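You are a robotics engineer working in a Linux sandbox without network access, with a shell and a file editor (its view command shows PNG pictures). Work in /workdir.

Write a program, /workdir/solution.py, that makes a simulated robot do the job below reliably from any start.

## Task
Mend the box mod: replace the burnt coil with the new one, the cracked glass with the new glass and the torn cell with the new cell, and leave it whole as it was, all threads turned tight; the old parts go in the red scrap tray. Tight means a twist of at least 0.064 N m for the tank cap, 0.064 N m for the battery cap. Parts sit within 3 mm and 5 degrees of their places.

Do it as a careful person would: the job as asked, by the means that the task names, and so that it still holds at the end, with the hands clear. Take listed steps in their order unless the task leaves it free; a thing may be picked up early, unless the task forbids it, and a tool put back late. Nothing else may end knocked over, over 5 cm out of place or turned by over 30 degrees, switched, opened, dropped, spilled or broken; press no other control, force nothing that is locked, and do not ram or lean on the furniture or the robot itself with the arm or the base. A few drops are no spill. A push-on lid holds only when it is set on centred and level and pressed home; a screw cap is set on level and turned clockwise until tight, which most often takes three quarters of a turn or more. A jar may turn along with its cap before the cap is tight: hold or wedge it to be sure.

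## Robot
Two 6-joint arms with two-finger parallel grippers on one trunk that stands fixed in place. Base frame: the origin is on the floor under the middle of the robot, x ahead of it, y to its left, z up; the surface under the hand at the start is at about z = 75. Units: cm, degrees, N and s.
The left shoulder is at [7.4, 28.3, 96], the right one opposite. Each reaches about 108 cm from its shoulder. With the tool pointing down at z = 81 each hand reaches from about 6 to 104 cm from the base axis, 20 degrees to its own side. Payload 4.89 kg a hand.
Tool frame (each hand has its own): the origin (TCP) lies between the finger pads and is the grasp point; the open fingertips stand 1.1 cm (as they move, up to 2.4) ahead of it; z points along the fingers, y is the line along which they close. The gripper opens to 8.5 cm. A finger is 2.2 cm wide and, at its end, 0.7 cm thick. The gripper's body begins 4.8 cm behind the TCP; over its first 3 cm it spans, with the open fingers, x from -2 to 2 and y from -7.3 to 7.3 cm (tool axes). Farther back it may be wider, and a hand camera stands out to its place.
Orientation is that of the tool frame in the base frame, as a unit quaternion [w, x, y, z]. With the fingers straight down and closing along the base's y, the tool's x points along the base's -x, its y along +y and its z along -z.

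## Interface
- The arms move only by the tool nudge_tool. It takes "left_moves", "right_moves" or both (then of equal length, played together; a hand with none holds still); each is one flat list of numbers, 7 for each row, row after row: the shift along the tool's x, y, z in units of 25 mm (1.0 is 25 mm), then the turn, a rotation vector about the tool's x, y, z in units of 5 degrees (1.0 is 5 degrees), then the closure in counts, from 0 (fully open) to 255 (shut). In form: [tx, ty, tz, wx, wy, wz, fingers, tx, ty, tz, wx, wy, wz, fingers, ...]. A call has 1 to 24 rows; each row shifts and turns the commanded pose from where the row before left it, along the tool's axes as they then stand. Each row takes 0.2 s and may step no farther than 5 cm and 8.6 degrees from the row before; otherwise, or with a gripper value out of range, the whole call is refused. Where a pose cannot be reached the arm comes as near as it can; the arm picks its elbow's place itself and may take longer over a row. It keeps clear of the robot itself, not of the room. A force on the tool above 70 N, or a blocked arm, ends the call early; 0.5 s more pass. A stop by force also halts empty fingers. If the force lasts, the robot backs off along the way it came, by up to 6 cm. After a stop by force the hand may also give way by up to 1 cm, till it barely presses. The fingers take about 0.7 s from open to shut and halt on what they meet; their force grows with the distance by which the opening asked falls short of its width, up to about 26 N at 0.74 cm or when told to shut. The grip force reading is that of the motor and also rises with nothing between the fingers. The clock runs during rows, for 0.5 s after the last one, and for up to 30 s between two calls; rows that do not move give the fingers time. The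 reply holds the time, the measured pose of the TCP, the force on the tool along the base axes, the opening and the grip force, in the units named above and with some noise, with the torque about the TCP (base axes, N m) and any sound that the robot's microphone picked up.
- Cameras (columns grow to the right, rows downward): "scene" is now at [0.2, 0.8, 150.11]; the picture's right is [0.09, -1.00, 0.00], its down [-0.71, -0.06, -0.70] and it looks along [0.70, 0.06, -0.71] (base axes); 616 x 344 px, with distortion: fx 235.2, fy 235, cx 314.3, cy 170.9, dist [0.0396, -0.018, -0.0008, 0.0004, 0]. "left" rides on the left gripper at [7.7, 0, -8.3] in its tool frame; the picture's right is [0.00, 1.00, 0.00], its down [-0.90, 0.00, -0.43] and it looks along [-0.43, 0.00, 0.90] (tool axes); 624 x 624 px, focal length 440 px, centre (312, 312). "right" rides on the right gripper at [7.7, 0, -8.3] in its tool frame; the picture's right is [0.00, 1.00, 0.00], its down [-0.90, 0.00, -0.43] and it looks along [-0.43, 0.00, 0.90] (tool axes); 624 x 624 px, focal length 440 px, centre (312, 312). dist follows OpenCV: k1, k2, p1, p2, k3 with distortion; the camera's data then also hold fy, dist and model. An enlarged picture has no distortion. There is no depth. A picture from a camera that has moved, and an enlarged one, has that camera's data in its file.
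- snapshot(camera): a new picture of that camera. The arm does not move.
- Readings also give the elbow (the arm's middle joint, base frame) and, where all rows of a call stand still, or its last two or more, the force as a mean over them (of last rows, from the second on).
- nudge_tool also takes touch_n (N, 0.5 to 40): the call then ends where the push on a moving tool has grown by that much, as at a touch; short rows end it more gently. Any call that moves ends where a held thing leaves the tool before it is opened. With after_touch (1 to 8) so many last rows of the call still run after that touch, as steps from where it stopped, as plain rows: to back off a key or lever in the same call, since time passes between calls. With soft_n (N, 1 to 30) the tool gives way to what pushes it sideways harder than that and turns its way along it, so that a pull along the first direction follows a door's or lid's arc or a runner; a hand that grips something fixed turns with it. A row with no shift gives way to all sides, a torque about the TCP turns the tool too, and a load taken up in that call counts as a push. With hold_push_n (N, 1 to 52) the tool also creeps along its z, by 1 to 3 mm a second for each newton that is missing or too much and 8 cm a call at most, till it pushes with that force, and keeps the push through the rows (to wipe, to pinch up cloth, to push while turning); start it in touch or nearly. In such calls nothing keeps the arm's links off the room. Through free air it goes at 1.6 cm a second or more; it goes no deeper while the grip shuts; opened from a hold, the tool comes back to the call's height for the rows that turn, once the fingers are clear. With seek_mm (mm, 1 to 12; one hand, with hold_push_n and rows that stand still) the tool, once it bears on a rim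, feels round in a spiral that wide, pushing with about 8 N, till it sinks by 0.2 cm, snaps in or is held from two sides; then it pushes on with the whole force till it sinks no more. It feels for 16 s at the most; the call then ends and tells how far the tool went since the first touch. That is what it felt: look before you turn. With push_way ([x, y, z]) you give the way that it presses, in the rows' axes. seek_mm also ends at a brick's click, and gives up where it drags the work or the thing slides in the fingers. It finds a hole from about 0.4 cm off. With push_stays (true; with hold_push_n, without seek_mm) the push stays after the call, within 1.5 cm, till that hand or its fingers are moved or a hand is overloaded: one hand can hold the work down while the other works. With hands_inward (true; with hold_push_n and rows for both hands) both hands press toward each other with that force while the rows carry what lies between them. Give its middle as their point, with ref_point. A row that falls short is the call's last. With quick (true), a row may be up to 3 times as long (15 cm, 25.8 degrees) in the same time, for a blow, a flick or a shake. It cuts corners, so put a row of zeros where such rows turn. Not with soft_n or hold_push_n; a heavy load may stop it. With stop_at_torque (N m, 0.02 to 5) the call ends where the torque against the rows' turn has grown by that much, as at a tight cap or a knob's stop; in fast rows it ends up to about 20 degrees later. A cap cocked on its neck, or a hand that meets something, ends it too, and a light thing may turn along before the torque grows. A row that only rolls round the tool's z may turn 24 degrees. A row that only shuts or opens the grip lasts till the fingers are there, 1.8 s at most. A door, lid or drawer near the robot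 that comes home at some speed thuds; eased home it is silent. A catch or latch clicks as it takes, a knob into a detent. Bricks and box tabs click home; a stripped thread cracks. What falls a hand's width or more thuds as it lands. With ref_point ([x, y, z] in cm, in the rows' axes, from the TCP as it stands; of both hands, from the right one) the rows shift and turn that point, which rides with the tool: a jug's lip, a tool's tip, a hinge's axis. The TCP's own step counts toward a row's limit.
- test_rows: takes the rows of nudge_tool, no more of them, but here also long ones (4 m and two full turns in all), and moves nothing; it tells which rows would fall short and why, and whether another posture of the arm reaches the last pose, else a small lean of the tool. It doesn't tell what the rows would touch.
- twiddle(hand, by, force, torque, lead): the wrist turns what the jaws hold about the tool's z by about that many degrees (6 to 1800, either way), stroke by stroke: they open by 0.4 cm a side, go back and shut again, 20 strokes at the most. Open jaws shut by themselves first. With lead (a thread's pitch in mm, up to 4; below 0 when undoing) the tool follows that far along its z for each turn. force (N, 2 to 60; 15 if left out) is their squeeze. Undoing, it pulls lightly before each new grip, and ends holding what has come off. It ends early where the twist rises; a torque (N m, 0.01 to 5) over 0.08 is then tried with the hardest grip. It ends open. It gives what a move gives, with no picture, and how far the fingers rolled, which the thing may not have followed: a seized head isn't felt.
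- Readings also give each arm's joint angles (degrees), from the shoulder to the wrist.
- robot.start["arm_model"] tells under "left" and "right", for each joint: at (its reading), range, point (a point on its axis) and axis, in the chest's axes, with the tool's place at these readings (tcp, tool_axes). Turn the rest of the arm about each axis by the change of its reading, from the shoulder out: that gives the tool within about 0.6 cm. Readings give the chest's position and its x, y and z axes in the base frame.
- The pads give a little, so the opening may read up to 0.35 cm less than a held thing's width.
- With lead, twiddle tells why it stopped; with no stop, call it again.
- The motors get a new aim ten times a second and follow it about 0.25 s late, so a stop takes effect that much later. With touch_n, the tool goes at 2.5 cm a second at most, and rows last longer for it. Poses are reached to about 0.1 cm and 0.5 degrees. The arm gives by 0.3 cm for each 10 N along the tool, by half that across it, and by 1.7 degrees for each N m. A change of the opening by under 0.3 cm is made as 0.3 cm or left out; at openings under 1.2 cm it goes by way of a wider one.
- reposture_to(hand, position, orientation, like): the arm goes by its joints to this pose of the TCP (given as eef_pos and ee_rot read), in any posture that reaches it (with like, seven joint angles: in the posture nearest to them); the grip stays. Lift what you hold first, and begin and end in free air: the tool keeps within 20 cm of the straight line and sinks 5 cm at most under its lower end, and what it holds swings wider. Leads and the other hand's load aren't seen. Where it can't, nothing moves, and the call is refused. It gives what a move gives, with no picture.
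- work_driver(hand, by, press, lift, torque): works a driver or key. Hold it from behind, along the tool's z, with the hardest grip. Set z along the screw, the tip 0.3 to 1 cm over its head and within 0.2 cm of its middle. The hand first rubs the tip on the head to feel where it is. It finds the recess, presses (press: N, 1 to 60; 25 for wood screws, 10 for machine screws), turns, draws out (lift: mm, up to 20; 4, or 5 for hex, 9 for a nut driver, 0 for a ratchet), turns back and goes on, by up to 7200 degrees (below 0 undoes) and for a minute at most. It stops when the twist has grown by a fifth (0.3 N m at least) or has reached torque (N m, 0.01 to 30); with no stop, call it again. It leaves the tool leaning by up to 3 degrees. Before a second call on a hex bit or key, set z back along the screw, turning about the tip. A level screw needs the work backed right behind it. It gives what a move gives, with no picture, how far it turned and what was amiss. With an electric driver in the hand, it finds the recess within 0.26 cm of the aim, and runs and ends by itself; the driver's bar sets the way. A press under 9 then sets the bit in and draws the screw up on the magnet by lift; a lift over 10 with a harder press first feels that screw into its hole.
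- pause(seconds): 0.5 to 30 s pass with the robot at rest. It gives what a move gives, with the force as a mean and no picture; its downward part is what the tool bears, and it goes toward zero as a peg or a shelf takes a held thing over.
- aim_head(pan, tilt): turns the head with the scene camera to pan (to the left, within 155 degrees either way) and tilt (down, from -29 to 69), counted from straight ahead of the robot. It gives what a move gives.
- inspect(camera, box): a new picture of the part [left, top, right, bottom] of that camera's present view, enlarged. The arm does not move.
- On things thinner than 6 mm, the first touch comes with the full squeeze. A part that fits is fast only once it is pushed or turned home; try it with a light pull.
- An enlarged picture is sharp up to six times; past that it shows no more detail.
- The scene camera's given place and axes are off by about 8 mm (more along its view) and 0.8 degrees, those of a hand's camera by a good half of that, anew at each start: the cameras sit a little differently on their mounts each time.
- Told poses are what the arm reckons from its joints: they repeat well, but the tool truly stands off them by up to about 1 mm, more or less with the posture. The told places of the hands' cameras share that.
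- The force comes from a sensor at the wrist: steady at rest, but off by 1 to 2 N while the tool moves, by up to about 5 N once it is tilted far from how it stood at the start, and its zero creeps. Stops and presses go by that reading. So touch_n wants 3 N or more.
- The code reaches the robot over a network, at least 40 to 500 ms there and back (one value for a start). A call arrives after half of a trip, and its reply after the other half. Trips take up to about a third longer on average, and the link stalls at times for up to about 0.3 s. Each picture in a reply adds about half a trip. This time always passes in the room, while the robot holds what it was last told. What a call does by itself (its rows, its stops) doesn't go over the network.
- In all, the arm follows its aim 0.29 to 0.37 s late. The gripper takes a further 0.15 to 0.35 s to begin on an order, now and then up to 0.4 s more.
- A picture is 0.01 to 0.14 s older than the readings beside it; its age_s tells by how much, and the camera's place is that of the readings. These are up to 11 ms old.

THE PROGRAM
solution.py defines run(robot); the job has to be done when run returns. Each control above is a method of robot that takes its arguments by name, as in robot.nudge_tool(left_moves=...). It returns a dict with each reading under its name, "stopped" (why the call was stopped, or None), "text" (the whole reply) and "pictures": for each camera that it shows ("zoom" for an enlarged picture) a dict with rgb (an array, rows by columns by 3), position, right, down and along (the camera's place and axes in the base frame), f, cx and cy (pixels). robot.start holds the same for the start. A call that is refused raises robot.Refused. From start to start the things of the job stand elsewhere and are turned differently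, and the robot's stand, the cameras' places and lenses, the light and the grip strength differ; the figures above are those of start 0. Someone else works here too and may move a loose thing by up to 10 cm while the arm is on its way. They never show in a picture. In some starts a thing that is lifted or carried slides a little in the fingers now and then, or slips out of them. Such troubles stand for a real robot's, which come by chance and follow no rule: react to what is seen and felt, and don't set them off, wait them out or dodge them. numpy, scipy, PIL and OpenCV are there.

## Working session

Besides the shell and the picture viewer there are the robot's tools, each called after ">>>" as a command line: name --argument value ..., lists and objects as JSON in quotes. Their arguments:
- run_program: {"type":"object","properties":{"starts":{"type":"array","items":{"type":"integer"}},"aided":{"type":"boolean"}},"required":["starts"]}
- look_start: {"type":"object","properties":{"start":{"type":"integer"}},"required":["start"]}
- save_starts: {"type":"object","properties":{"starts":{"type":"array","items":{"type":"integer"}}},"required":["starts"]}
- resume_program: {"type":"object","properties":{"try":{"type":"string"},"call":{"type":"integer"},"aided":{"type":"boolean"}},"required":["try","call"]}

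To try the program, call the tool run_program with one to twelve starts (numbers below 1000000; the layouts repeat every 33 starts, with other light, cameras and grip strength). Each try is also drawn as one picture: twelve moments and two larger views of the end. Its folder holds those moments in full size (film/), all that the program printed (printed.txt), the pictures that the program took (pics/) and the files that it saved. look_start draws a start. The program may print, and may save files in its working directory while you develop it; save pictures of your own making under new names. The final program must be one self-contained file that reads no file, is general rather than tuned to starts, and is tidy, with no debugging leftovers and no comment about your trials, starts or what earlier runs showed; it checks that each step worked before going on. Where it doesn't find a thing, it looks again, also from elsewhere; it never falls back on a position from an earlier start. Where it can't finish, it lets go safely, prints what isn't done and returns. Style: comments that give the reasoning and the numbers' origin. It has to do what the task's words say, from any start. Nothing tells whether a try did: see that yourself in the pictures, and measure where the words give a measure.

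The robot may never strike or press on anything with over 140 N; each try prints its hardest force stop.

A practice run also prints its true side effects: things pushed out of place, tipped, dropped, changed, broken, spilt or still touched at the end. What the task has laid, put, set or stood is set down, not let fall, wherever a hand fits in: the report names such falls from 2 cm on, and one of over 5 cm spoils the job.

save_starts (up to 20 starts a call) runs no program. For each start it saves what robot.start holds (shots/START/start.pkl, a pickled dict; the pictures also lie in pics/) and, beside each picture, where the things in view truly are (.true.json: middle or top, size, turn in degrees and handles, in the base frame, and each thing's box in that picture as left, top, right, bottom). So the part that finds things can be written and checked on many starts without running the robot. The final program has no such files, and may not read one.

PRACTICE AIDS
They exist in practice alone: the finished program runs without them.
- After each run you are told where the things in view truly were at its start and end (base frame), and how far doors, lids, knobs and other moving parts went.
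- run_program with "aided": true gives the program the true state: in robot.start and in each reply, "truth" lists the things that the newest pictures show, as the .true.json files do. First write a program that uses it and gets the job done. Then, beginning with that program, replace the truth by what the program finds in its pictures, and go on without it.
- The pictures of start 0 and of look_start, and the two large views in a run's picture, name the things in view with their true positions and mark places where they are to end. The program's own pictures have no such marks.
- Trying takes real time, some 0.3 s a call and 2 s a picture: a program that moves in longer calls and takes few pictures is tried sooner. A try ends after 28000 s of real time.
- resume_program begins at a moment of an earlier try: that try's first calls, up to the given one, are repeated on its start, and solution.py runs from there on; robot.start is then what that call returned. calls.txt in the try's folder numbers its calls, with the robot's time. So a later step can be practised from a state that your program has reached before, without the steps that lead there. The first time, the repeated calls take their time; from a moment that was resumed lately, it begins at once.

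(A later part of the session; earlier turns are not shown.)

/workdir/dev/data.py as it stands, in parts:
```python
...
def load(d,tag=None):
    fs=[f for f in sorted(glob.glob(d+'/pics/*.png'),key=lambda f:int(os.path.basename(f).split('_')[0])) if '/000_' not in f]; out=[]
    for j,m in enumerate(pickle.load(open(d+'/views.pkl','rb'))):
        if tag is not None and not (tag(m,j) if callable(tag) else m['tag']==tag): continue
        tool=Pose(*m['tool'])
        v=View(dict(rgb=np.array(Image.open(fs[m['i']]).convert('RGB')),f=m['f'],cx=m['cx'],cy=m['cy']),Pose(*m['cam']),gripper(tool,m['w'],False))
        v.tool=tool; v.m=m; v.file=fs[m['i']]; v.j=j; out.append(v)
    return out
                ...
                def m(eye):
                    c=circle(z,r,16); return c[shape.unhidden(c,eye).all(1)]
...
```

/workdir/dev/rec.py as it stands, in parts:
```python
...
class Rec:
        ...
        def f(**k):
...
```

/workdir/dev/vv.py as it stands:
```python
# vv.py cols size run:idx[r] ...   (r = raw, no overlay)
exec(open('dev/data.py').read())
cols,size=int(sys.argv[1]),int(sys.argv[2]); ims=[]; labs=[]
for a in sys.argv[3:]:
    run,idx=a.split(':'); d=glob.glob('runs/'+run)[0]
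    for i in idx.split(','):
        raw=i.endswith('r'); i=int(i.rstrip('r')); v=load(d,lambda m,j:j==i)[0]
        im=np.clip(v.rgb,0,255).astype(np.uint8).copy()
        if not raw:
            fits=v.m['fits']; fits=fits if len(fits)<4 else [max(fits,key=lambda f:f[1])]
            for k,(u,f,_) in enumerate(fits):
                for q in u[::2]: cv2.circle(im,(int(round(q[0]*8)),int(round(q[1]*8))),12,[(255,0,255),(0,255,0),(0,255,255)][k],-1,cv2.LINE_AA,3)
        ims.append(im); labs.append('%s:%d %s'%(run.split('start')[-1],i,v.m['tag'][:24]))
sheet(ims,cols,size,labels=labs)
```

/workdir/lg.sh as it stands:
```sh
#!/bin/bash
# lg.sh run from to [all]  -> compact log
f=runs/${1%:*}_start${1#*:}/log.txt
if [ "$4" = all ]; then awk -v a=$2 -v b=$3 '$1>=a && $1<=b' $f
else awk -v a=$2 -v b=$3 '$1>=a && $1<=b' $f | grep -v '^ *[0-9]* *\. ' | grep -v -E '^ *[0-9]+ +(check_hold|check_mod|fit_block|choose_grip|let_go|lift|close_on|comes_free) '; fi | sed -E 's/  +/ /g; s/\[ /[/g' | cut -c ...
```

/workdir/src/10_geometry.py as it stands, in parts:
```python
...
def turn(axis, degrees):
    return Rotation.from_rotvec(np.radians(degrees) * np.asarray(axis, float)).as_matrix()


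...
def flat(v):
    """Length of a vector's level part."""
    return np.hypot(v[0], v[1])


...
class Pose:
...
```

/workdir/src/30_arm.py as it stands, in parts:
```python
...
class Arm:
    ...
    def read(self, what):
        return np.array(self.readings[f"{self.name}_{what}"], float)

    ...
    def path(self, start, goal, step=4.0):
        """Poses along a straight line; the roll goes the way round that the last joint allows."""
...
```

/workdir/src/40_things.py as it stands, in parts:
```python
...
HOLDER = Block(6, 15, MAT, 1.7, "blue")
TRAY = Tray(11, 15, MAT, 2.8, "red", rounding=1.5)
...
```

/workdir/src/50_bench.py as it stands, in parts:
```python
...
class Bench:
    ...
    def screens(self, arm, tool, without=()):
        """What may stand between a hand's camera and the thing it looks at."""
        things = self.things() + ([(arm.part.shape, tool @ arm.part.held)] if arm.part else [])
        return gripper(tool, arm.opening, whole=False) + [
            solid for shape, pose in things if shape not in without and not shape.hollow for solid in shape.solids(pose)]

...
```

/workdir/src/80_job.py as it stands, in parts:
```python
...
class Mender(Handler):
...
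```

View /tmp/m.png

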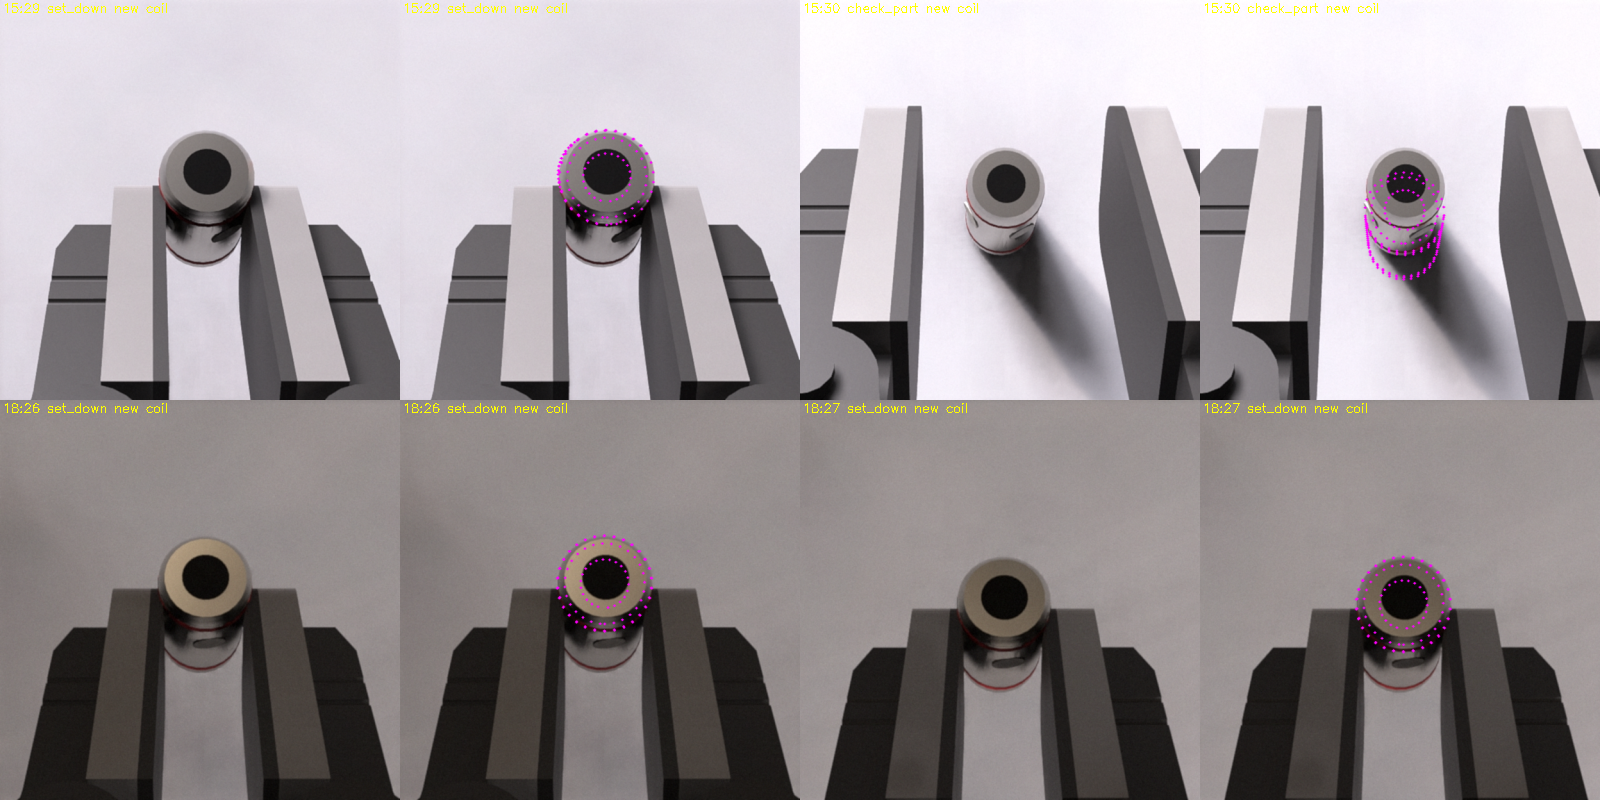

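```bash
cd /workdir && for f in runs/02[3-8]_start*/log.txt; do if grep -q -E '!!' $f; then echo "== $f"; grep -E '!!|held thing left' $f | sed -E 's/  +/ /g' | cut -c1-140 | head -6; fi; done; cat dev/t_holds.py; cat dev/data.py
```

```text
== runs/023_start0/log.txt
 318 !! Mishap('the tank cap does not get tight')
 318 !! Mishap('the tank cap does not get tight')
 384 !! Trouble('the mod was lost from sight')
 384 !! Trouble('the mod was lost from sight')
 384 !! Trouble('the mod was lost from sight')
== runs/025_start0/log.txt
 205 !! Mishap('the new glass is not where it was')
 205 !! Mishap('the new glass is not where it was')
 205 !! Mishap('the new glass is not where it was')
 316 !! Trouble('the fingers have no room to turn the battery cap')
 316 !! Trouble('the fingers have no room to turn the battery cap')
 316 !! Trouble('the fingers have no room to turn the battery cap')
== runs/025_start1/log.txt
 164 !! Mishap('the burnt coil is not where it was')
 164 !! Mishap('the burnt coil is not where it was')
 240 !! Mishap('the new glass is not in the fingers')
 240 !! Mishap('the new glass is not in the fingers')
 250 !! Trouble('no hand can get at the new glass')
 250 !! Trouble('no hand can get at the new glass')
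== runs/025_start16/log.txt
 155 !! Trouble('no hand can get at the new coil')
 155 !! Trouble('no hand can get at the new coil')
 155 !! Trouble('no hand can get at the new coil')
== runs/025_start2/log.txt
 136 !! Mishap('the cracked glass is not in the fingers')
 136 !! Mishap('the cracked glass is not in the fingers')
 150 !! Mishap('the cracked glass is not where it was')
 150 !! Mishap('the cracked glass is not where it was')
 150 !! Mishap('the cracked glass is not where it was')
 211 !! Mishap('the burnt coil is not where it was')
== runs/026_start0/log.txt
 517 !! Mishap('the burnt coil is not where it was')
 535 !! Mishap('the burnt coil is not where it was')
 553 !! Mishap('the burnt coil is not where it was')
 571 !! Mishap('the burnt coil is not where it was')
 589 !! Mishap('the burnt coil is not where it was')
 601 !! Mishap('the burnt coil is not where it was')
== runs/026_start1/log.txt
 230 !! Mishap('the fingers met something over the new glass')
== runs/026_start16/log.txt
 154 !! Mishap('the burnt coil is not where it was')
 191 !! Trouble('no hand can get at the burnt coil')
== runs/026_start17/log.txt
 462 . r 14 [70.74, 5.96, 98.75] F [0.1, 0.4, -0.5] Tz -0.03 w 0.0 20.7 STOP the held thing left the tool; the commanded pose is now the 
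 462 !! Mishap('the new cell is not in the fingers')
== runs/026_start2/log.txt
 182 !! Mishap('the burnt coil is not where it was')
 221 !! Trouble('no hand can get at the burnt coil')
== runs/026_start4/log.txt
 143 !! Mishap('the burnt coil holds fast')
 169 !! Mishap('the burnt coil is not where it was')
 441 !! Mishap('the torn cell holds fast')
 496 !! Mishap('the battery cap is not where it was')
 519 !! Trouble('there is no room to set the battery cap down')
== runs/026_start8/log.txt
 156 !! Mishap('the cracked glass is not where it was')
== runs/028_start16/log.txt
 156 . r 16 [86.81, -2.7, 87.65] F [0.6, -1.2, 1.0] Tz 0.09 w 0.0 34.1 STOP the held thing left the tool; the commanded pose is now the hear
 156 !! Mishap('the new coil is not in the fingers')
== runs/028_start2/log.txt
 450 !! Mishap('the battery cap is not as it was')
== runs/028_start9/log.txt
 155 !! Mishap('the new coil is not in the fingers')
 156 . r 22 [87.8, 2.05, 85.51] F [1.1, 0.1, -0.1] Tz 0.0 w 0.0 31.5 STOP the held thing left the tool; the commanded pose is now the 
 156 !! Mishap('the right hand was stopped on its way')
 440 !! Mishap('the torn cell holds fast')
# for each check_hold view: prior, estimate and truth of the hold
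import glob,pickle,sys,re
exec(''.join(open(f).read() for f in sorted(glob.glob('src/[1234]*.py'))))
np.set_printoptions(precision=2,suppress=True,linewidth=200,floatmode='fixed',sign=' ')
def tilt_of(h): return bearing([-h.z[2],h.z[0]])
def holds(runs):
  for d in sorted(sum((glob.glob('runs/%s_*'%a) for a in runs),[])):
    V=pickle.load(open(d+'/views.pkl','rb'))
    for j,m in enumerate(V):
        if len(m['fits']) in (6,9):
            n,held=[(n,p[2]) for n,p in m['parts'].items() if p[2]][0]; tool=Pose(*m['tool']); t=m['truth'][n]
            est=[l for l in open(d+'/log.txt') if '= check_hold' in l and int(l.split()[0])==m['n']][0]
            e=[float(x) for x in re.findall(r'-?\d+\.\d*',est.split('held')[1])]
            yield d[5:],j,n,Pose(*held),e,tool.inverse()@np.array(t[0]),t[2],np.degrees(np.arccos((tool@Pose(*held)).z[2])),m
if __name__=='__main__':
  for d,j,n,h,e,t,tt,pt,m in holds(sys.argv[1:]):
    if abs(e[0]-h.p[0])>.1 or abs(e[2]-h.p[2])>.13 or abs(wrap(e[3]-tilt_of(h)))>3 or np.linalg.norm(t-h.p)>.25 or abs(tt-pt)>4:
        print(d,j,n.ljust(13),'tilt%4.0f'%tilt_of(h),'est-prior',np.array([e[0]-h.p[0],e[2]-h.p[2]]),'%5.1f'%wrap(e[3]-tilt_of(h)),'true-prior',t-h.p,'%4.0f'%(tt-pt))
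  print(len(list(holds(sys.argv[1:]))))
import glob,pickle,time,sys,os
from PIL import Image
exec(''.join(open(f).read() for f in sorted(glob.glob('src/[1234]*.py'))))
np.set_printoptions(precision=2,suppress=True,linewidth=200)
def load(d,tag=None):
    fs=[f for f in sorted(glob.glob(d+'/pics/*.png'),key=lambda f:int(os.path.basename(f).split('_')[0])) if '/000_' not in f]; out=[]
    for j,m in enumerate(pickle.load(open(d+'/views.pkl','rb'))):
        if tag is not None and not (tag(m,j) if callable(tag) else m['tag']==tag): continue
        tool=Pose(*m['tool'])
        v=View(dict(rgb=np.array(Image.open(fs[m['i']]).convert('RGB')),f=m['f'],cx=m['cx'],cy=m['cy']),Pose(*m['cam']),gripper(tool,m['w'],False))
        v.tool=tool; v.m=m; v.file=fs[m['i']]; v.j=j; out.append(v)
    return out
SETS=sorted(glob.glob('runs/019_*')+glob.glob('runs/02[01]_*'),key=lambda d:int(d.split('start')[1])%33)
def sheet(ims,cols,size,out='/tmp/m.png',labels=None):
    rows=(len(ims)+cols-1)//cols; M=np.zeros((rows*size,cols*size,3),np.uint8)
    for i,im in enumerate(ims):
        im=np.clip(im,0,255).astype(np.uint8)
        if im.ndim==2: im=np.dstack([im]*3)
        t=cv2.resize(im,(size,size),interpolation=cv2.INTER_AREA)
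        if labels: cv2.putText(t,str(labels[i]),(2,12),0,.42,(255,255,0),1)
        M[i//cols*size:(i//cols+1)*size,i%cols*size:(i%cols+1)*size]=t
    Image.fromarray(M).save(out)
def overlay(v,model,pose,col=(255,0,255),im=None,r=1):
    im=np.clip(v.rgb,0,255).astype(np.uint8).copy() if im is None else im
    p=v.visible(model,pose)
    if len(p):
        for u in v.project(pose@p).reshape(-1,2): cv2.circle(im,(int(round(u[0]*8)),int(round(u[1]*8))),8*r,col,-1,cv2.LINE_AA,3)
    return im
def crop(v,im,P,rad):
    u=v.project(np.array(P,float)); h=int(rad*v.scale(np.array(P,float))); return cv2.getRectSubPix(im,(2*h,2*h),(float(u[0]),float(u[1])))
def dims(cases,shape,span=.06):
    """cases: [(views,pose)] -> suggested corrections of each corner"""
    for z,r,*_ in shape.profile:
        if r<=0: continue
        A=[];g=[];w=[]
        for vs,pose in cases:
            for v in vs:
                def m(eye):
                    c=circle(z,r,16); return c[shape.unhidden(c,eye).all(1)]
                p=v.visible(m,pose)
                if not len(p): continue
                sc=v.scale(pose.p); u=v.project(pose@p); gap,wt=v.nearest_edges(pose@p,max(2,round(span*sc)))
                J=[((v.project(pose@(p+.01*d))-u)*v.normals(u)).sum(-1).mean(-1)/(.01*sc) for d in(Z,unit(p*[1,1,0]))]
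                A.append(np.array(J).T); g.append(gap/sc); w.append(wt)
        if not A: print('  ',z,r,'unseen'); continue
        A,g,w=np.vstack(A),np.hstack(g),np.hstack(w); x=np.zeros(2)
        for s in(.04,.03,.02,.015,.01,.01,.01):
            t=w/(s*s+(g-A@x)**2)**2*s*s; x=np.linalg.solve((A.T*t)@A+np.eye(2)*400,A.T@(t*g))
        print('   (%.2f,%.2f) -> (%.3f,%.3f) n %d share %.2f'%(z,r,z+x[0],r+x[1],len(g),np.mean(w*(abs(g-A@x)<.015))))
```

```bash
cd /workdir && W=170 ./lg.sh 028:9 148 158 all; echo; W=170 ./lg.sh 028:16 148 158 all;  echo; W=170 ./lg.sh 026:17 455 463 all; grep -n "TRUTH" runs/028_start16/log.txt | grep -i "new coil" | head -5;  grep -n "TRUTH" runs/026_start17/log.txt | grep -i "new cell" | head
```

```text
 148 . r 1 touch_=6 [87.76, 2.07, 79.63] F [1.7, 0.2, 0.6] Tz -0.02 w 2.35 0.1 
 149 . r 7 touch_=4 [87.86, 2.02, 78.38] F [1.2, -0.1, 1.0] Tz 0.02 w 2.35 0.3 STOP the force on the tool changed by as much as was asked; the c
 150 . r 1 [87.86, 2.0, 78.6] F [1.2, -0.3, -0.2] Tz 0.02 w 2.35 0.0 
 151 . r 1 [87.75, 1.97, 78.82] F [1.9, 0.8, -0.2] Tz -0.07 w 2.35 0.2 
 152 . r 1 [87.76, 2.1, 78.57] F [0.6, -0.6, 0.1] Tz 0.08 w 2.35 0.1 
 153 . r 1 [87.76, 2.0, 78.83] F [1.0, -0.2, -0.2] Tz 0.03 w 2.35 0.0 
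 154 . r 1 [87.86, 2.09, 78.58] F [1.0, -0.3, 0.2] Tz 0.02 w 2.35 0.0 
 155 . r 1 [87.84, 2.16, 78.95] F [0.2, 0.4, 5.8] Tz -0.02 w 0.0 28.7 
 155 !! Mishap('the new coil is not in the fingers')
 155 find new coil
 156 . r 22 [87.8, 2.05, 85.51] F [1.1, 0.1, -0.1] Tz 0.0 w 0.0 31.5 STOP the held thing left the tool; the commanded pose is now the 
 156 !! Mishap('the right hand was stopped on its way')
 156 find new coil
 157 . r 20 [43.99, -49.96, 103.02] F [0.3, 0.7, -0.2] Tz -0.05 w 0.0 31.2 
 158 . l 18 [83.49, 3.2, 100.13] F [-0.3, 0.1, -0.8] Tz 0.02 w 8.53 0.1 

 148 . r 1 [90.27, -1.78, 81.03] F [1.3, -2.8, 0.4] Tz 0.27 w 1.85 0.2 
 148 check_part new coil right
 150 fit (v26) found 0.80 moved [0.01 0. 0.06] paint 1.00
 150 = check_part None P[92.05 -1.68 75.96] z[-0.97 0.26 -0. ] 
 151 . r 1 touch_=6 [90.57, -1.74, 79.65] F [1.8, -3.3, 0.5] Tz 0.3 w 1.85 0.0 
 152 . r 7 touch_=4 [90.62, -1.69, 78.36] F [1.7, -2.8, 1.2] Tz 0.26 w 1.85 0.0 
 153 . r 1 [90.62, -1.71, 78.5] F [2.0, -3.1, 0.9] Tz 0.28 w 1.85 0.0 
 154 . r 1 [90.62, -1.72, 78.54] F [1.9, -2.7, 1.4] Tz 0.25 w 1.12 41.6 
 154 = close_on None held [0.5 -0. 2.87] 
 154 lift new coil 2.00
 155 TRUTH new coil [91.9, -1.6, 77.9] yaw -105.0 tilt 90
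 155 . r 6 touch_=15 [90.58, -1.73, 80.51] F [1.8, -3.1, 0.3] Tz 0.26 w 1.12 41.8 
 155 set_down new coil ()
 156 TRUTH new coil [88.3, -0.5, 75.9] yaw -66.0 tilt 90
 156 . r 16 [86.81, -2.7, 87.65] F [0.6, -1.2, 1.0] Tz 0.09 w 0.0 34.1 STOP the held thing left the tool; the commanded pose is now the heard: thud
 156 !! Mishap('the new coil is not in the fingers')
 156 find new coil
 157 . r 6 [82.46, -2.1, 101.45] F [-0.6, -1.2, 0.5] Tz 0.0 w 0.0 34.2 
 158 . r 1 [82.46, -2.09, 101.44] F [-0.4, -0.8, 0.4] Tz -0.01 w 8.5 0.1 

 455 . r 1 [70.74, 5.76, 84.28] F [0.0, -0.3, 0.0] Tz 0.01 w 2.88 0.1 
 456 . r 8 touch_=4 [70.68, 5.81, 82.84] F [0.4, 1.0, -0.4] Tz 0.02 w 2.88 0.0 
 458 . r 1 [70.68, 5.81, 82.86] F [0.4, 1.2, -0.1] Tz 0.01 w 1.8 24.9 
 458 = close_on None held [0.02 -0. 4.49] 
 458 lift new cell 2.00
 459 TRUTH new cell [70.7, 5.8, 80.2] yaw -179.0 tilt 0
 459 . r 6 touch_=15 [70.66, 5.82, 84.81] F [0.2, 0.1, -1.1] Tz -0.02 w 1.8 24.8 
 461 check_hold new cell v58
 461 fit (v58) found 0.55 moved [0.07 0.04 -0.08] paint 0.83
 461 = check_hold None held [-0.06 0. 4.67] tilt 0.3 
 461 lower_onto_mod new cell 0.00
 462 TRUTH new cell [68.8, 10.9, 75.9] yaw -158.0 tilt 90
 462 . r 14 [70.74, 5.96, 98.75] F [0.1, 0.4, -0.5] Tz -0.03 w 0.0 20.7 STOP the held thing left the tool; the commanded pose is now the 
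 462 !! Mishap('the new cell is not in the fingers')
 462 find new cell
 463 . r 4 [67.57, 5.16, 101.57] F [0.5, 0.8, -0.9] Tz -0.01 w 0.0 19.8 
250: 155    TRUTH new coil [91.9, -1.6, 77.9] yaw -105.0 tilt 90
253: 156    TRUTH new coil [88.3, -0.5, 75.9] yaw -66.0 tilt 90
283: 178    TRUTH new coil [88.4, -0.5, 77.9] yaw -67.0 tilt 90
286: 179    TRUTH new coil [71.8, -4.2, 79.4] yaw 176.0 tilt 0
299: 182    TRUTH new coil [71.8, -4.2, 77.3] yaw 176.0 tilt 1
673: 440    TRUTH new cell [83.3, 8.0, 80.5] yaw -179.0 tilt 1
679: 443    TRUTH new cell [70.7, 5.8, 81.4] yaw -179.0 tilt 1
684: 446    TRUTH new cell [70.7, 5.8, 79.4] yaw -179.0 tilt 1
686: 447    TRUTH new cell [70.7, 5.8, 78.3] yaw -179.0 tilt 1
708: 459    TRUTH new cell [70.7, 5.8, 80.2] yaw -179.0 tilt 0
714: 462    TRUTH new cell [68.8, 10.9, 75.9] yaw -158.0 tilt 90
741: 482    TRUTH new cell [68.9, 10.9, 77.9] yaw -158.0 tilt 90
747: 485    TRUTH new cell [70.7, 5.7, 81.3] yaw -75.0 tilt 0
752: 488    TRUTH new cell [70.4, 5.5, 79.2] yaw -75.0 tilt 6
754: 489    TRUTH new cell [70.5, 5.5, 78.3] yaw -75.0 tilt 6
```

```bash
cd /workdir && export OMP_NUM_THREADS=1 OPENBLAS_NUM_THREADS=1; W=150 ./lg.sh 029:11 498 560 | grep -v ' fit (' | head -40; grep -E 'TRUTH battery' runs/029_start11/log.txt | sed -E 's/  +/ /g'; echo; W=150 ./lg.sh 029:12 615 760 | grep -v ' fit (' | head -50;  grep -E 'TRUTH battery' runs/029_start12/log.txt | sed -E 's/  +/ /g'
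```

```text
 498 = check_mod None [84.86 -12.12 75.09] yaw 0.1 
 498 = height_on_mod -0.16 
 498 = fit True 
 498 fit battery cap
 498 = choose_grip right tilt -90 P[74.24 -16.52 77.83] z[0.1 0.13 -0.99] 
 500 check_part battery cap right
 502 !! Mishap('the battery cap is not as it was')
 502 find battery cap
 502 seek battery cap [74.36 -16.37 76.7 ]
 506 identify battery cap [74.44 -16.47 77.09] (75.24)
 512 = identify False 
 512 identify battery cap [84.07 -19.16 77.09] (75.24 78.79)
 518 = identify False 
 518 identify battery cap [80.02 -8.8 77.09] (75.24 78.79)
 524 = identify False 
 527 identify battery cap [86. -2.02 77.09] (75.24)
 533 = identify False 
 533 identify battery cap [89.77 -11.45 77.09] (75.24 78.79)
 539 = identify False 
 542 identify battery cap [84.13 -1.25 77.09] (75.24 76.79)
 548 = identify False 
 548 identify battery cap [98.63 1.78 77.09] (75.24)
 554 = identify True P[99.96 2.27 76.62] z[-0.56 -0.77 -0.29] 
 554 fit battery cap
 554 !! Trouble('no hand can get at the battery cap')
 365 TRUTH battery cap [84.8, -14.1, 85.1] yaw -38.0 tilt 0
 367 TRUTH battery cap [84.8, -14.1, 86.8] yaw -38.0 tilt 0
 368 TRUTH battery cap [75.8, -17.2, 90.7] yaw -93.0 tilt 0
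 369 TRUTH battery cap [74.0, -16.1, 76.5] yaw -129.0 tilt 96
 370 TRUTH battery cap [74.3, -16.3, 76.4] yaw -127.0 tilt 90

 615 = check_mod None [84.81 7.74 74.99] yaw 0.8 
 615 = height_on_mod 0.02 
 615 = fit True 
 615 fit battery cap
 615 = choose_grip left tilt -115 P[97.54 23.91 77.79] z[0.23 0.36 -0.91] 
 617 check_part battery cap left
 619 !! Mishap('the battery cap is not as it was')
 619 find battery cap
 619 seek battery cap [98.04 24.68 76.41]
 623 identify battery cap [107.64 20.89 76.99] (75.14)
 629 = identify False 
 629 identify battery cap [90.52 23.16 76.99] (75.14 76.69)
 635 = identify True P[90.88 22.24 76.52] z[0.02 1. -0.08] 
 635 fit battery cap
 635 = choose_grip left tilt 128 P[90.86 21. 77.94] z[0.01 0.55 -0.83] 
 637 check_part battery cap left
 639 = check_part None P[91.37 22.26 76.52] z[0.04 1. -0.08] 
 643 !! Mishap('the battery cap is not in the fingers')
 643 find battery cap
 643 seek battery cap [91.38 22.25 76.53]
 647 identify battery cap [105.56 20.16 76.99] (75.14)
 653 = identify False 
 653 identify battery cap [90.3 22.97 76.99] (75.14 76.69)
 659 = identify True P[91.28 22.37 76.42] z[-0.06 1. 0. ] 
 659 fit battery cap
 659 = choose_grip left tilt 128 P[91.23 21.03 77.96] z[0.03 0.62 -0.79] 
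 661 check_part battery cap left
 663 = check_part None P[91.28 22.31 76.43] z[-0.04 1. -0. ] 
 670 !! Mishap('the battery cap is not in the fingers')
 670 find battery cap
 670 seek battery cap [91.21 22.3 76.39]
 674 identify battery cap [105.41 20.14 76.99] (75.14)
 680 = identify False 
 680 identify battery cap [90.31 22.93 76.99] (75.14 76.69)
 686 = identify True P[91.31 22.35 76.41] z[-0.09 1. -0. ] 
 686 fit battery cap
 686 = choose_grip left tilt 128 P[91.12 20.99 78.15] z[0.08 0.63 -0.78] 
 688 check_part battery cap left
 690 = check_part None P[90.89 22.26 76.41] z[-0.1 1. 0. ] 
 695 !! Mishap('the battery cap is not in the fingers')
 695 find battery cap
 695 seek battery cap [90.92 22.27 76.4 ]
 699 identify battery cap [90.29 23.06 76.99] (75.14 76.69)
 705 = identify False 
 705 identify battery cap [105.09 20.22 76.99] (75.14)
 711 = identify False 
 711 identify battery cap [98.58 22.4 76.99] (75.14)
 717 = identify True P[99.76 23.31 76.53] z[-0.42 0.89 -0.19] 
 717 fit battery cap
 717 = choose_grip left tilt 65 P[99.27 24.36 77.72] z[0.25 -0.53 -0.81] 
 466 TRUTH battery cap [84.8, 5.9, 85.2] yaw -29.0 tilt 0
 468 TRUTH battery cap [84.8, 5.9, 86.4] yaw -29.0 tilt 2
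 469 TRUTH battery cap [82.3, 4.8, 90.4] yaw -53.0 tilt 1
 470 TRUTH battery cap [61.4, -6.3, 76.1] yaw -84.0 tilt 180
```

```bash
cd /workdir && export OMP_NUM_THREADS=1 OPENBLAS_NUM_THREADS=1; W=150 ./lg.sh 029:11 500 512 | grep ' fit ('; W=150 ./lg.sh 029:12 470 540 | grep -E 'identify|fit \(' | cut -c1-110 | head -50; python3 - <<'E'
import pickle
for s,a,b in((11,500,556),(12,470,545)):
    V=pickle.load(open('runs/029_start%d/views.pkl'%s,'rb'))
    print([(j,m['n'],m['tag'][:5]) for j,m in enumerate(V) if a<=m['n']<=b])
E
```

```text
 502 fit (v70) found 0.32 moved [0.02 -0.01 0.01] paint 0.78
 512 fit (v72 v73) found 0.33 moved [-0.01 0.01 -0.01] paint 0.82
 512 fit (v72 v73) found 0.33 moved [0.02 0.01 -0. ] paint 0.82
 476 fit (v61) found 0.34 moved [-0.01 -0.02 0. ] 
 476 fit (v61) found 0.26 moved [0. 0.03 -0.01] paint 0.16
 479 fit (v62) found 0.45 moved [0. -0. 0.] 
 479 fit (v62) found 0.27 moved [-0.01 0. -0. ] paint 0.17
 482 fit (v63) found 0.43 moved [0.01 0.02 0. ] 
 482 fit (v63) found 0.28 moved [-0. 0. -0.] paint 0.20
 482 identify battery cap [84.78 5.86 84.94] (83.69 85.09)
 488 fit (v64 v65) found 0.29 moved [0.03 -0.01 -0.04] paint 0.60
 488 fit (v64 v65) found 0.31 moved [-0.01 -0.01 -0.04] paint 0.55
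 488 = identify False 
 491 identify battery cap [83.24 0.28 76.99] (75.14 78.69)
 497 fit (v67 v68) found 0.35 moved [-0. 0.02 -0.03] paint 0.10
 497 fit (v67 v68) found 0.47 moved [0.06 -0.03 0.03] paint 0.13
 497 = identify False 
 497 identify battery cap [79.28 17.87 76.99] (75.14)
 505 fit (v69 v70) found 0.36 moved [-0.01 -0.01 -0.01] paint 0.08
 505 fit (v69 v70) found 0.33 moved [-0.01 0. 0.01] paint 0.07
 505 = identify False 
 508 identify battery cap [116.07 13.79 76.99] (75.14)
 514 fit (v72 v73) found 0.36 moved [0.01 -0.01 0.01] paint 0.91
 514 fit (v72 v73) found 0.33 moved [-0.05 0.03 0.09] paint 0.90
 514 = identify False 
 514 identify battery cap [86.59 -0.04 76.99] (75.14 78.69)
 520 fit (v74 v75) found 0.56 moved [-0.07 0.01 0.03] paint 0.10
 520 fit (v74 v75) found 0.72 moved [0.06 0.02 -0.02] paint 0.09
 520 = identify False 
 520 identify battery cap [106.13 -6.66 76.99] (75.14)
 527 fit (v76 v77) found 0.41 moved [-0.02 0.01 0.02] paint 0.16
 527 fit (v76 v77) found 0.40 moved [-0.01 -0. 0.06] paint 0.16
 527 = identify False 
 531 identify battery cap [90.2 22.82 76.99] (75.14 76.69)
 537 fit (v79 v80) found 0.24 moved [-0. 0.04 -0.05] paint 0.39
 537 fit (v79 v80) found 0.31 moved [-0.02 0.05 -0.09] paint 0.36
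 537 = identify False 
 537 identify battery cap [104.27 26.61 76.99] (75.14)
[(70, 502, 'check'), (71, 506, 'seek '), (72, 509, 'ident'), (73, 512, 'ident'), (74, 515, 'ident'), (75, 518, 'ident'), (76, 521, 'ident'), (77, 524, 'ident'), (78, 527, 'seek '), (79, 530, 'ident'), (80, 533, 'ident'), (81, 536, 'ident'), (82, 539, 'ident'), (83, 542, 'seek '), (84, 545, 'ident'), (85, 548, 'ident'), (86, 551, 'ident'), (87, 554, 'ident')]
[(61, 476, 'heigh'), (62, 479, 'heigh'), (63, 482, 'heigh'), (64, 485, 'ident'), (65, 488, 'ident'), (66, 491, 'seek '), (67, 494, 'ident'), (68, 497, 'ident'), (69, 502, 'ident'), (70, 505, 'ident'), (71, 508, 'seek '), (72, 511, 'ident'), (73, 514, 'ident'), (74, 517, 'ident'), (75, 520, 'ident'), (76, 524, 'ident'), (77, 527, 'ident'), (78, 531, 'seek '), (79, 534, 'ident'), (80, 537, 'ident'), (81, 540, 'ident'), (82, 543, 'ident')]
```

```bash
cd /workdir && export OMP_NUM_THREADS=1 OPENBLAS_NUM_THREADS=1; python3 dev/vv.py 4 400 029_start11:70,72,73,71r,86,87 029_start12:66r,78r,82,83
```

```text
(no output)
```

View /tmp/m.png

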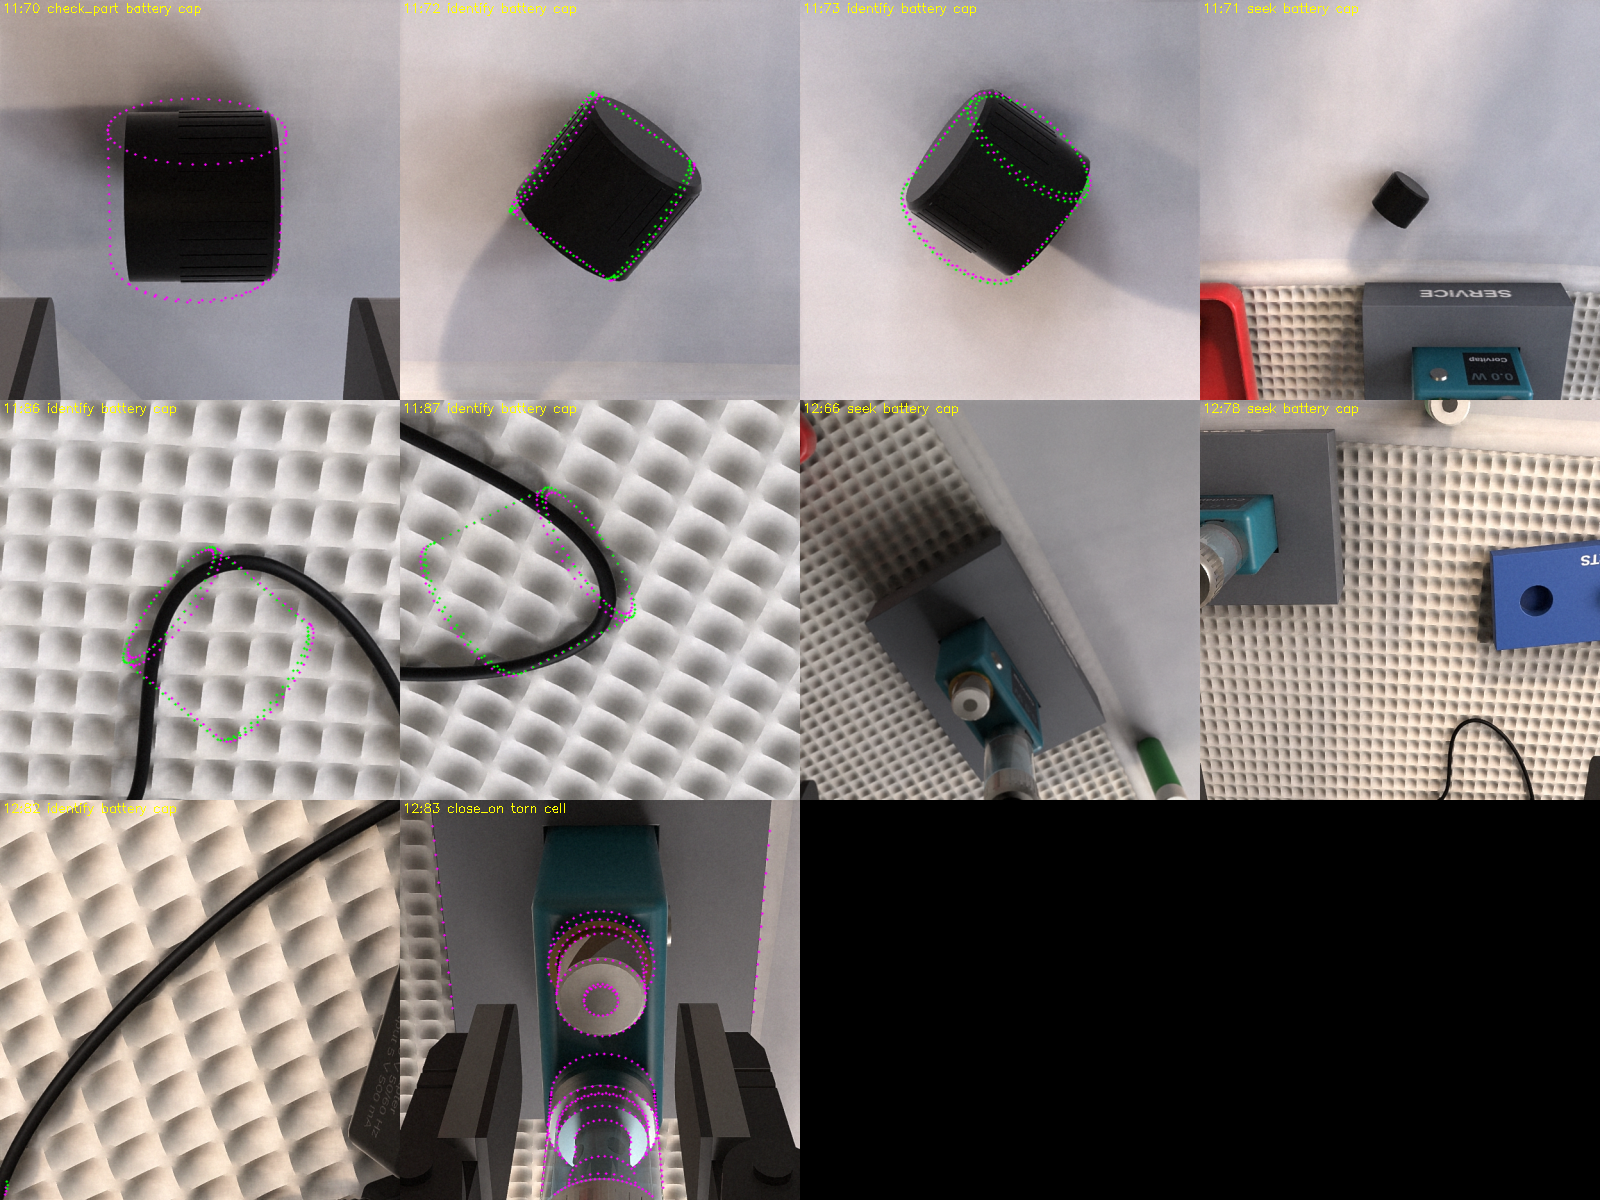

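```bash
cd /workdir && export OMP_NUM_THREADS=1 OPENBLAS_NUM_THREADS=1; cat > dev/full.py <<'E'
# whole program + recorded views with the bench's state at each
exec(open('dev/data.py').read())
exec(''.join(open(f).read() for f in sorted(glob.glob('src/[5678]*.py'))))
import re,types
class _R: start={}
def bench_at(m):
    b=Mender(_R); b.mod=m['mod'] and Pose(*m['mod']); b.table=b.mod.p[2] if b.mod else 75
    for c,p in m['blocks'].items(): b.blocks[TRAY if c=='red' else HOLDER]=Pose(*p)
    for p in b.parts:
        s,pose,held=m['parts'][p.name]; p.seated=s; p.pose=pose and Pose(*pose); p.held=held and Pose(*held)
        if held: p.arm=b.arms[m['hand']=='right']; p.arm.part=p
    b.arms[0].readings.update(left_grip_width=m['w'],right_grip_width=m['w'])
    return b
def part_of(b,name): return [p for p in b.parts if p.name==name][0]
def dress(v,name):
    b=bench_at(v.m); p=part_of(b,name); v.arm=b.arms[v.m['hand']=='right']; v.screens=b.screens(v.arm,v.tool,[p.shape]); return b,p
def true_axis(t):
    return turn(Z,t[1])@turn(Y,t[2])@Z
def metas(runs):
    for d in sorted(sum((glob.glob('runs/%s_*'%a) for a in runs),[])):
        if os.path.exists(d+'/views.pkl'): yield d,pickle.load(open(d+'/views.pkl','rb'))
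def ident_cases(runs):
    for d,V in metas(runs):
        j=0
        while j<len(V)-1:
            a,b=V[j],V[j+1]
            if a['tag'].startswith('identify') and b['tag']==a['tag'] and np.allclose(a['point'],b['point']) and a['fits']:
                name=a['tag'][9:]; t=b['truth'].get(name); yield d,j,name,t,(t is not None and flat(np.array(t[0])-a['point'])<3 and abs(t[0][2]-a['point'][2])<5); j+=2
            else: j+=1
E
cat > /tmp/a.py <<'E'
exec(open('dev/full.py').read())
import collections
C=collections.Counter()
for d,j,name,t,pos in ident_cases(['026','027','028','029']):
    C[name,bool(pos)]+=1
print(sorted(C.items()))
for d,j,name,t,pos in ident_cases(['029']):
    V=pickle.load(open(d+'/views.pkl','rb')); f=max(V[j]['fits'],key=lambda f:f[1]); p=Pose(*f[2])
    if pos and j>14: print(d[5:],j,name,t,'found %.2f'%f[1],p.p-t[0],p.z,true_axis(t))
E
timeout 300 python3 /tmp/a.py
```

```text
[(('battery cap', False), 25), (('battery cap', True), 7), (('burnt coil', False), 20), (('burnt coil', True), 14), (('cracked glass', False), 83), (('cracked glass', True), 2), (('new cell', True), 31), (('new coil', False), 12), (('new coil', True), 37), (('new glass', False), 1), (('new glass', True), 29), (('tank cap', False), 2), (('tank cap', True), 3), (('torn cell', False), 1), (('torn cell', True), 4)]
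029_start11 27 new coil ([73.7, 5.9, 75.6], 127.0, 90) found 0.78 [-0.01 -0.01 -0.01] [-0.81 -0.58  0.01] [-0.6  0.8  0. ]
029_start11 49 battery cap ([74.3, -16.3, 76.4], -127.0, 90) found 0.57 [ 0.06 -0.07  0.3 ] [0.6  0.78 0.16] [-0.6 -0.8  0. ]
029_start11 53 torn cell ([74.5, -24.1, 75.9], -158.0, 90) found 0.62 [ 0.1  -0.05  0.11] [ 0.36 -0.93  0.05] [-0.93 -0.37  0.  ]
029_start11 61 new cell ([65.7, 4.9, 75.9], -118.0, 90) found 0.67 [0.03 0.   0.15] [ 0.88 -0.47 -0.  ] [-0.47 -0.88  0.  ]
029_start11 72 battery cap ([74.3, -16.3, 76.4], -127.0, 90) found 0.33 [ 0.07 -0.17  0.11] [0.56 0.82 0.13] [-0.6 -0.8  0. ]
029_start12 28 burnt coil ([63.4, 5.1, 75.6], -112.0, 90) found 0.72 [ 0.04 -0.07  0.04] [ 0.93 -0.37 -0.01] [-0.37 -0.93  0.  ]
029_start12 39 new coil ([71.2, 16.9, 75.6], -21.0, 90) found 0.88 [-0.04 -0.07  0.  ] [0.35 0.94 0.  ] [ 0.93 -0.36  0.  ]
029_start12 43 new coil ([62.9, 20.5, 75.6], 16.0, 90) found 0.88 [-0.06 -0.08  0.  ] [-0.27  0.96 -0.  ] [0.96 0.28 0.  ]
029_start12 85 torn cell ([68.3, -3.8, 75.9], 146.0, 90) found 0.65 [ 0.05 -0.03  0.05] [ 0.56  0.83 -0.01] [-0.83  0.56  0.  ]
029_start14 16 tank cap ([68.8, -19.2, 76.9], 167.0, 0) found 0.57 [ 0.12 -0.14  0.01] [ 0.   -0.01  1.  ] [0. 0. 1.]
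029_start14 28 new coil ([83.8, 15.9, 75.9], -60.0, 90) found 0.89 [ 0.01 -0.14 -0.02] [-0.87 -0.5   0.  ] [ 0.5  -0.87  0.  ]
029_start14 39 new glass ([84.9, -3.9, 76.7], 88.0, 180) found 0.92 [ 0.15 -0.13  0.11] [ 0.  0. -1.] [ 0.  0. -1.]
029_start14 57 torn cell ([86.1, -21.4, 77.9], 58.0, 55) found 0.35 [ 0.1  -1.21  0.72] [ 0.07 -0.11 -0.99] [0.43 0.69 0.57]
029_start15 35 new coil ([65.8, 0.7, 76.3], -167.0, 0) found 0.82 [0.01 0.05 0.03] [ 0. -0.  1.] [0. 0. 1.]
029_start15 55 tank cap ([72.0, -8.2, 76.2], 152.0, 90) found 0.62 [-0.08 -0.01  0.12] [0.47 0.88 0.01] [-0.88  0.47  0.  ]
029_start15 88 new cell ([70.7, -11.8, 75.9], -169.0, 90) found 0.57 [ 0.03 -0.04  0.05] [ 0.19 -0.98 -0.04] [-0.98 -0.19  0.  ]
029_start18 30 new coil ([75.7, -4.4, 75.6], 146.0, 90) found 0.86 [-0.08  0.04 -0.05] [-0.55 -0.83  0.01] [-0.83  0.56  0.  ]
029_start18 47 new glass ([79.7, -10.7, 76.3], 81.0, 90) found 0.81 [-0.08 -0.05 -0.03] [-0.99  0.15  0.  ] [0.16 0.99 0.  ]
029_start18 62 battery cap ([71.7, -15.3, 76.1], -159.0, 0) found 0.78 [-0.09  0.04  0.03] [-0. -0. -1.] [0. 0. 1.]
029_start18 73 new cell ([77.3, -0.9, 78.2], 114.0, 0) found 0.72 [-0.01  0.06 -0.03] [ 0. -0.  1.] [0. 0. 1.]
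029_start18 81 battery cap ([63.3, -18.4, 76.1], -155.0, 0) found 0.90 [ 0.   -0.02 -0.05] [ 0. -0. -1.] [0. 0. 1.]
029_start19 30 new coil ([74.0, 7.0, 76.3], -5.0, 43) found 0.36 [ 0.03 -0.14 -0.83] [-0.97  0.05 -0.24] [ 0.68 -0.06  0.73]
029_start19 65 new coil ([74.0, 7.0, 76.3], -5.0, 43) found 0.40 [ 0.04  0.06 -0.84] [ 0.97 -0.06  0.23] [ 0.68 -0.06  0.73]
029_start34 16 tank cap ([70.7, -1.8, 76.9], -94.0, 0) found 0.62 [-0.05  0.02 -0.02] [-0. -0.  1.] [0. 0. 1.]
029_start34 21 cracked glass ([81.3, -19.9, 77.1], -90.0, 0) found 0.79 [-0.09  0.01 -0.  ] [ 0. -0.  1.] [0. 0. 1.]
029_start34 36 new coil ([68.4, -4.6, 75.6], -178.0, 90) found 0.82 [-0.02  0.03  0.03] [ 0.05 -1.    0.01] [-1.   -0.03  0.  ]
029_start34 64 torn cell ([54.7, -8.9, 75.9], 139.0, 90) found 0.57 [-0.    0.02 -0.03] [-0.67 -0.74  0.07] [-0.75  0.66  0.  ]
029_start34 74 new cell ([73.9, 30.1, 78.2], 34.0, 0) found 0.77 [-0.01  0.04  0.04] [-0.  0.  1.] [0. 0. 1.]
029_start34 82 battery cap ([66.8, -11.6, 76.1], 164.0, 0) found 0.90 [-0.03  0.01 -0.08] [-0. -0. -1.] [0. 0. 1.]
```

```bash
cd /workdir && export OMP_NUM_THREADS=1 OPENBLAS_NUM_THREADS=1; W=130 ./lg.sh 029:13 124 270 | grep -E 'identify c|seek|identify T|TRUTH|= check_m' | head -24; python3 dev/vv.py 4 400 029_start13:16r,17r,18r,19r,20r,21r,22r,23r
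```

```text
 124 TRUTH cracked glass [80.7, -7.4, 90.8] yaw -94.0 tilt 0
 125 TRUTH cracked glass [78.0, -7.4, 80.1] yaw -94.0 tilt 0
 127 seek cracked glass [80.69 -7.5 91.01]
 134 identify cracked glass [101.68 2.29 77.09] (75.24)
 140 identify cracked glass [111.06 -15.69 77.09] (75.24)
 146 identify cracked glass [106. 2.53 77.09] (75.24)
 160 identify cracked glass [87.69 -2.02 77.09] (75.24)
 170 identify cracked glass [78.09 -12.37 77.09] (75.24)
 179 identify cracked glass [80.42 -29.05 77.09] (75.24 75.79)
 185 identify cracked glass [78.47 -14.26 77.09] (75.24)
 191 identify cracked glass [83.45 -11.12 77.09] (75.24)
 207 identify cracked glass [108.28 12.94 77.09] (75.24)
 216 identify cracked glass [106.56 4.94 77.09] (75.24)
 231 identify cracked glass [43.89 9.03 77.09] (75.24)
 237 identify cracked glass [43.93 17.6 77.09] (75.24)
 243 identify cracked glass [44.55 -0.72 77.09] (75.24)
 253 identify cracked glass [45.57 -13.56 77.09] (75.24)
 259 = identify True P[42.19 -9.21 76.6 ] z[-0. 0.96 -0.29] 
 264 seek cracked glass [42.19 -9.21 76.6 ]
 268 identify cracked glass [40.1 -14.78 77.09] (75.24)
```

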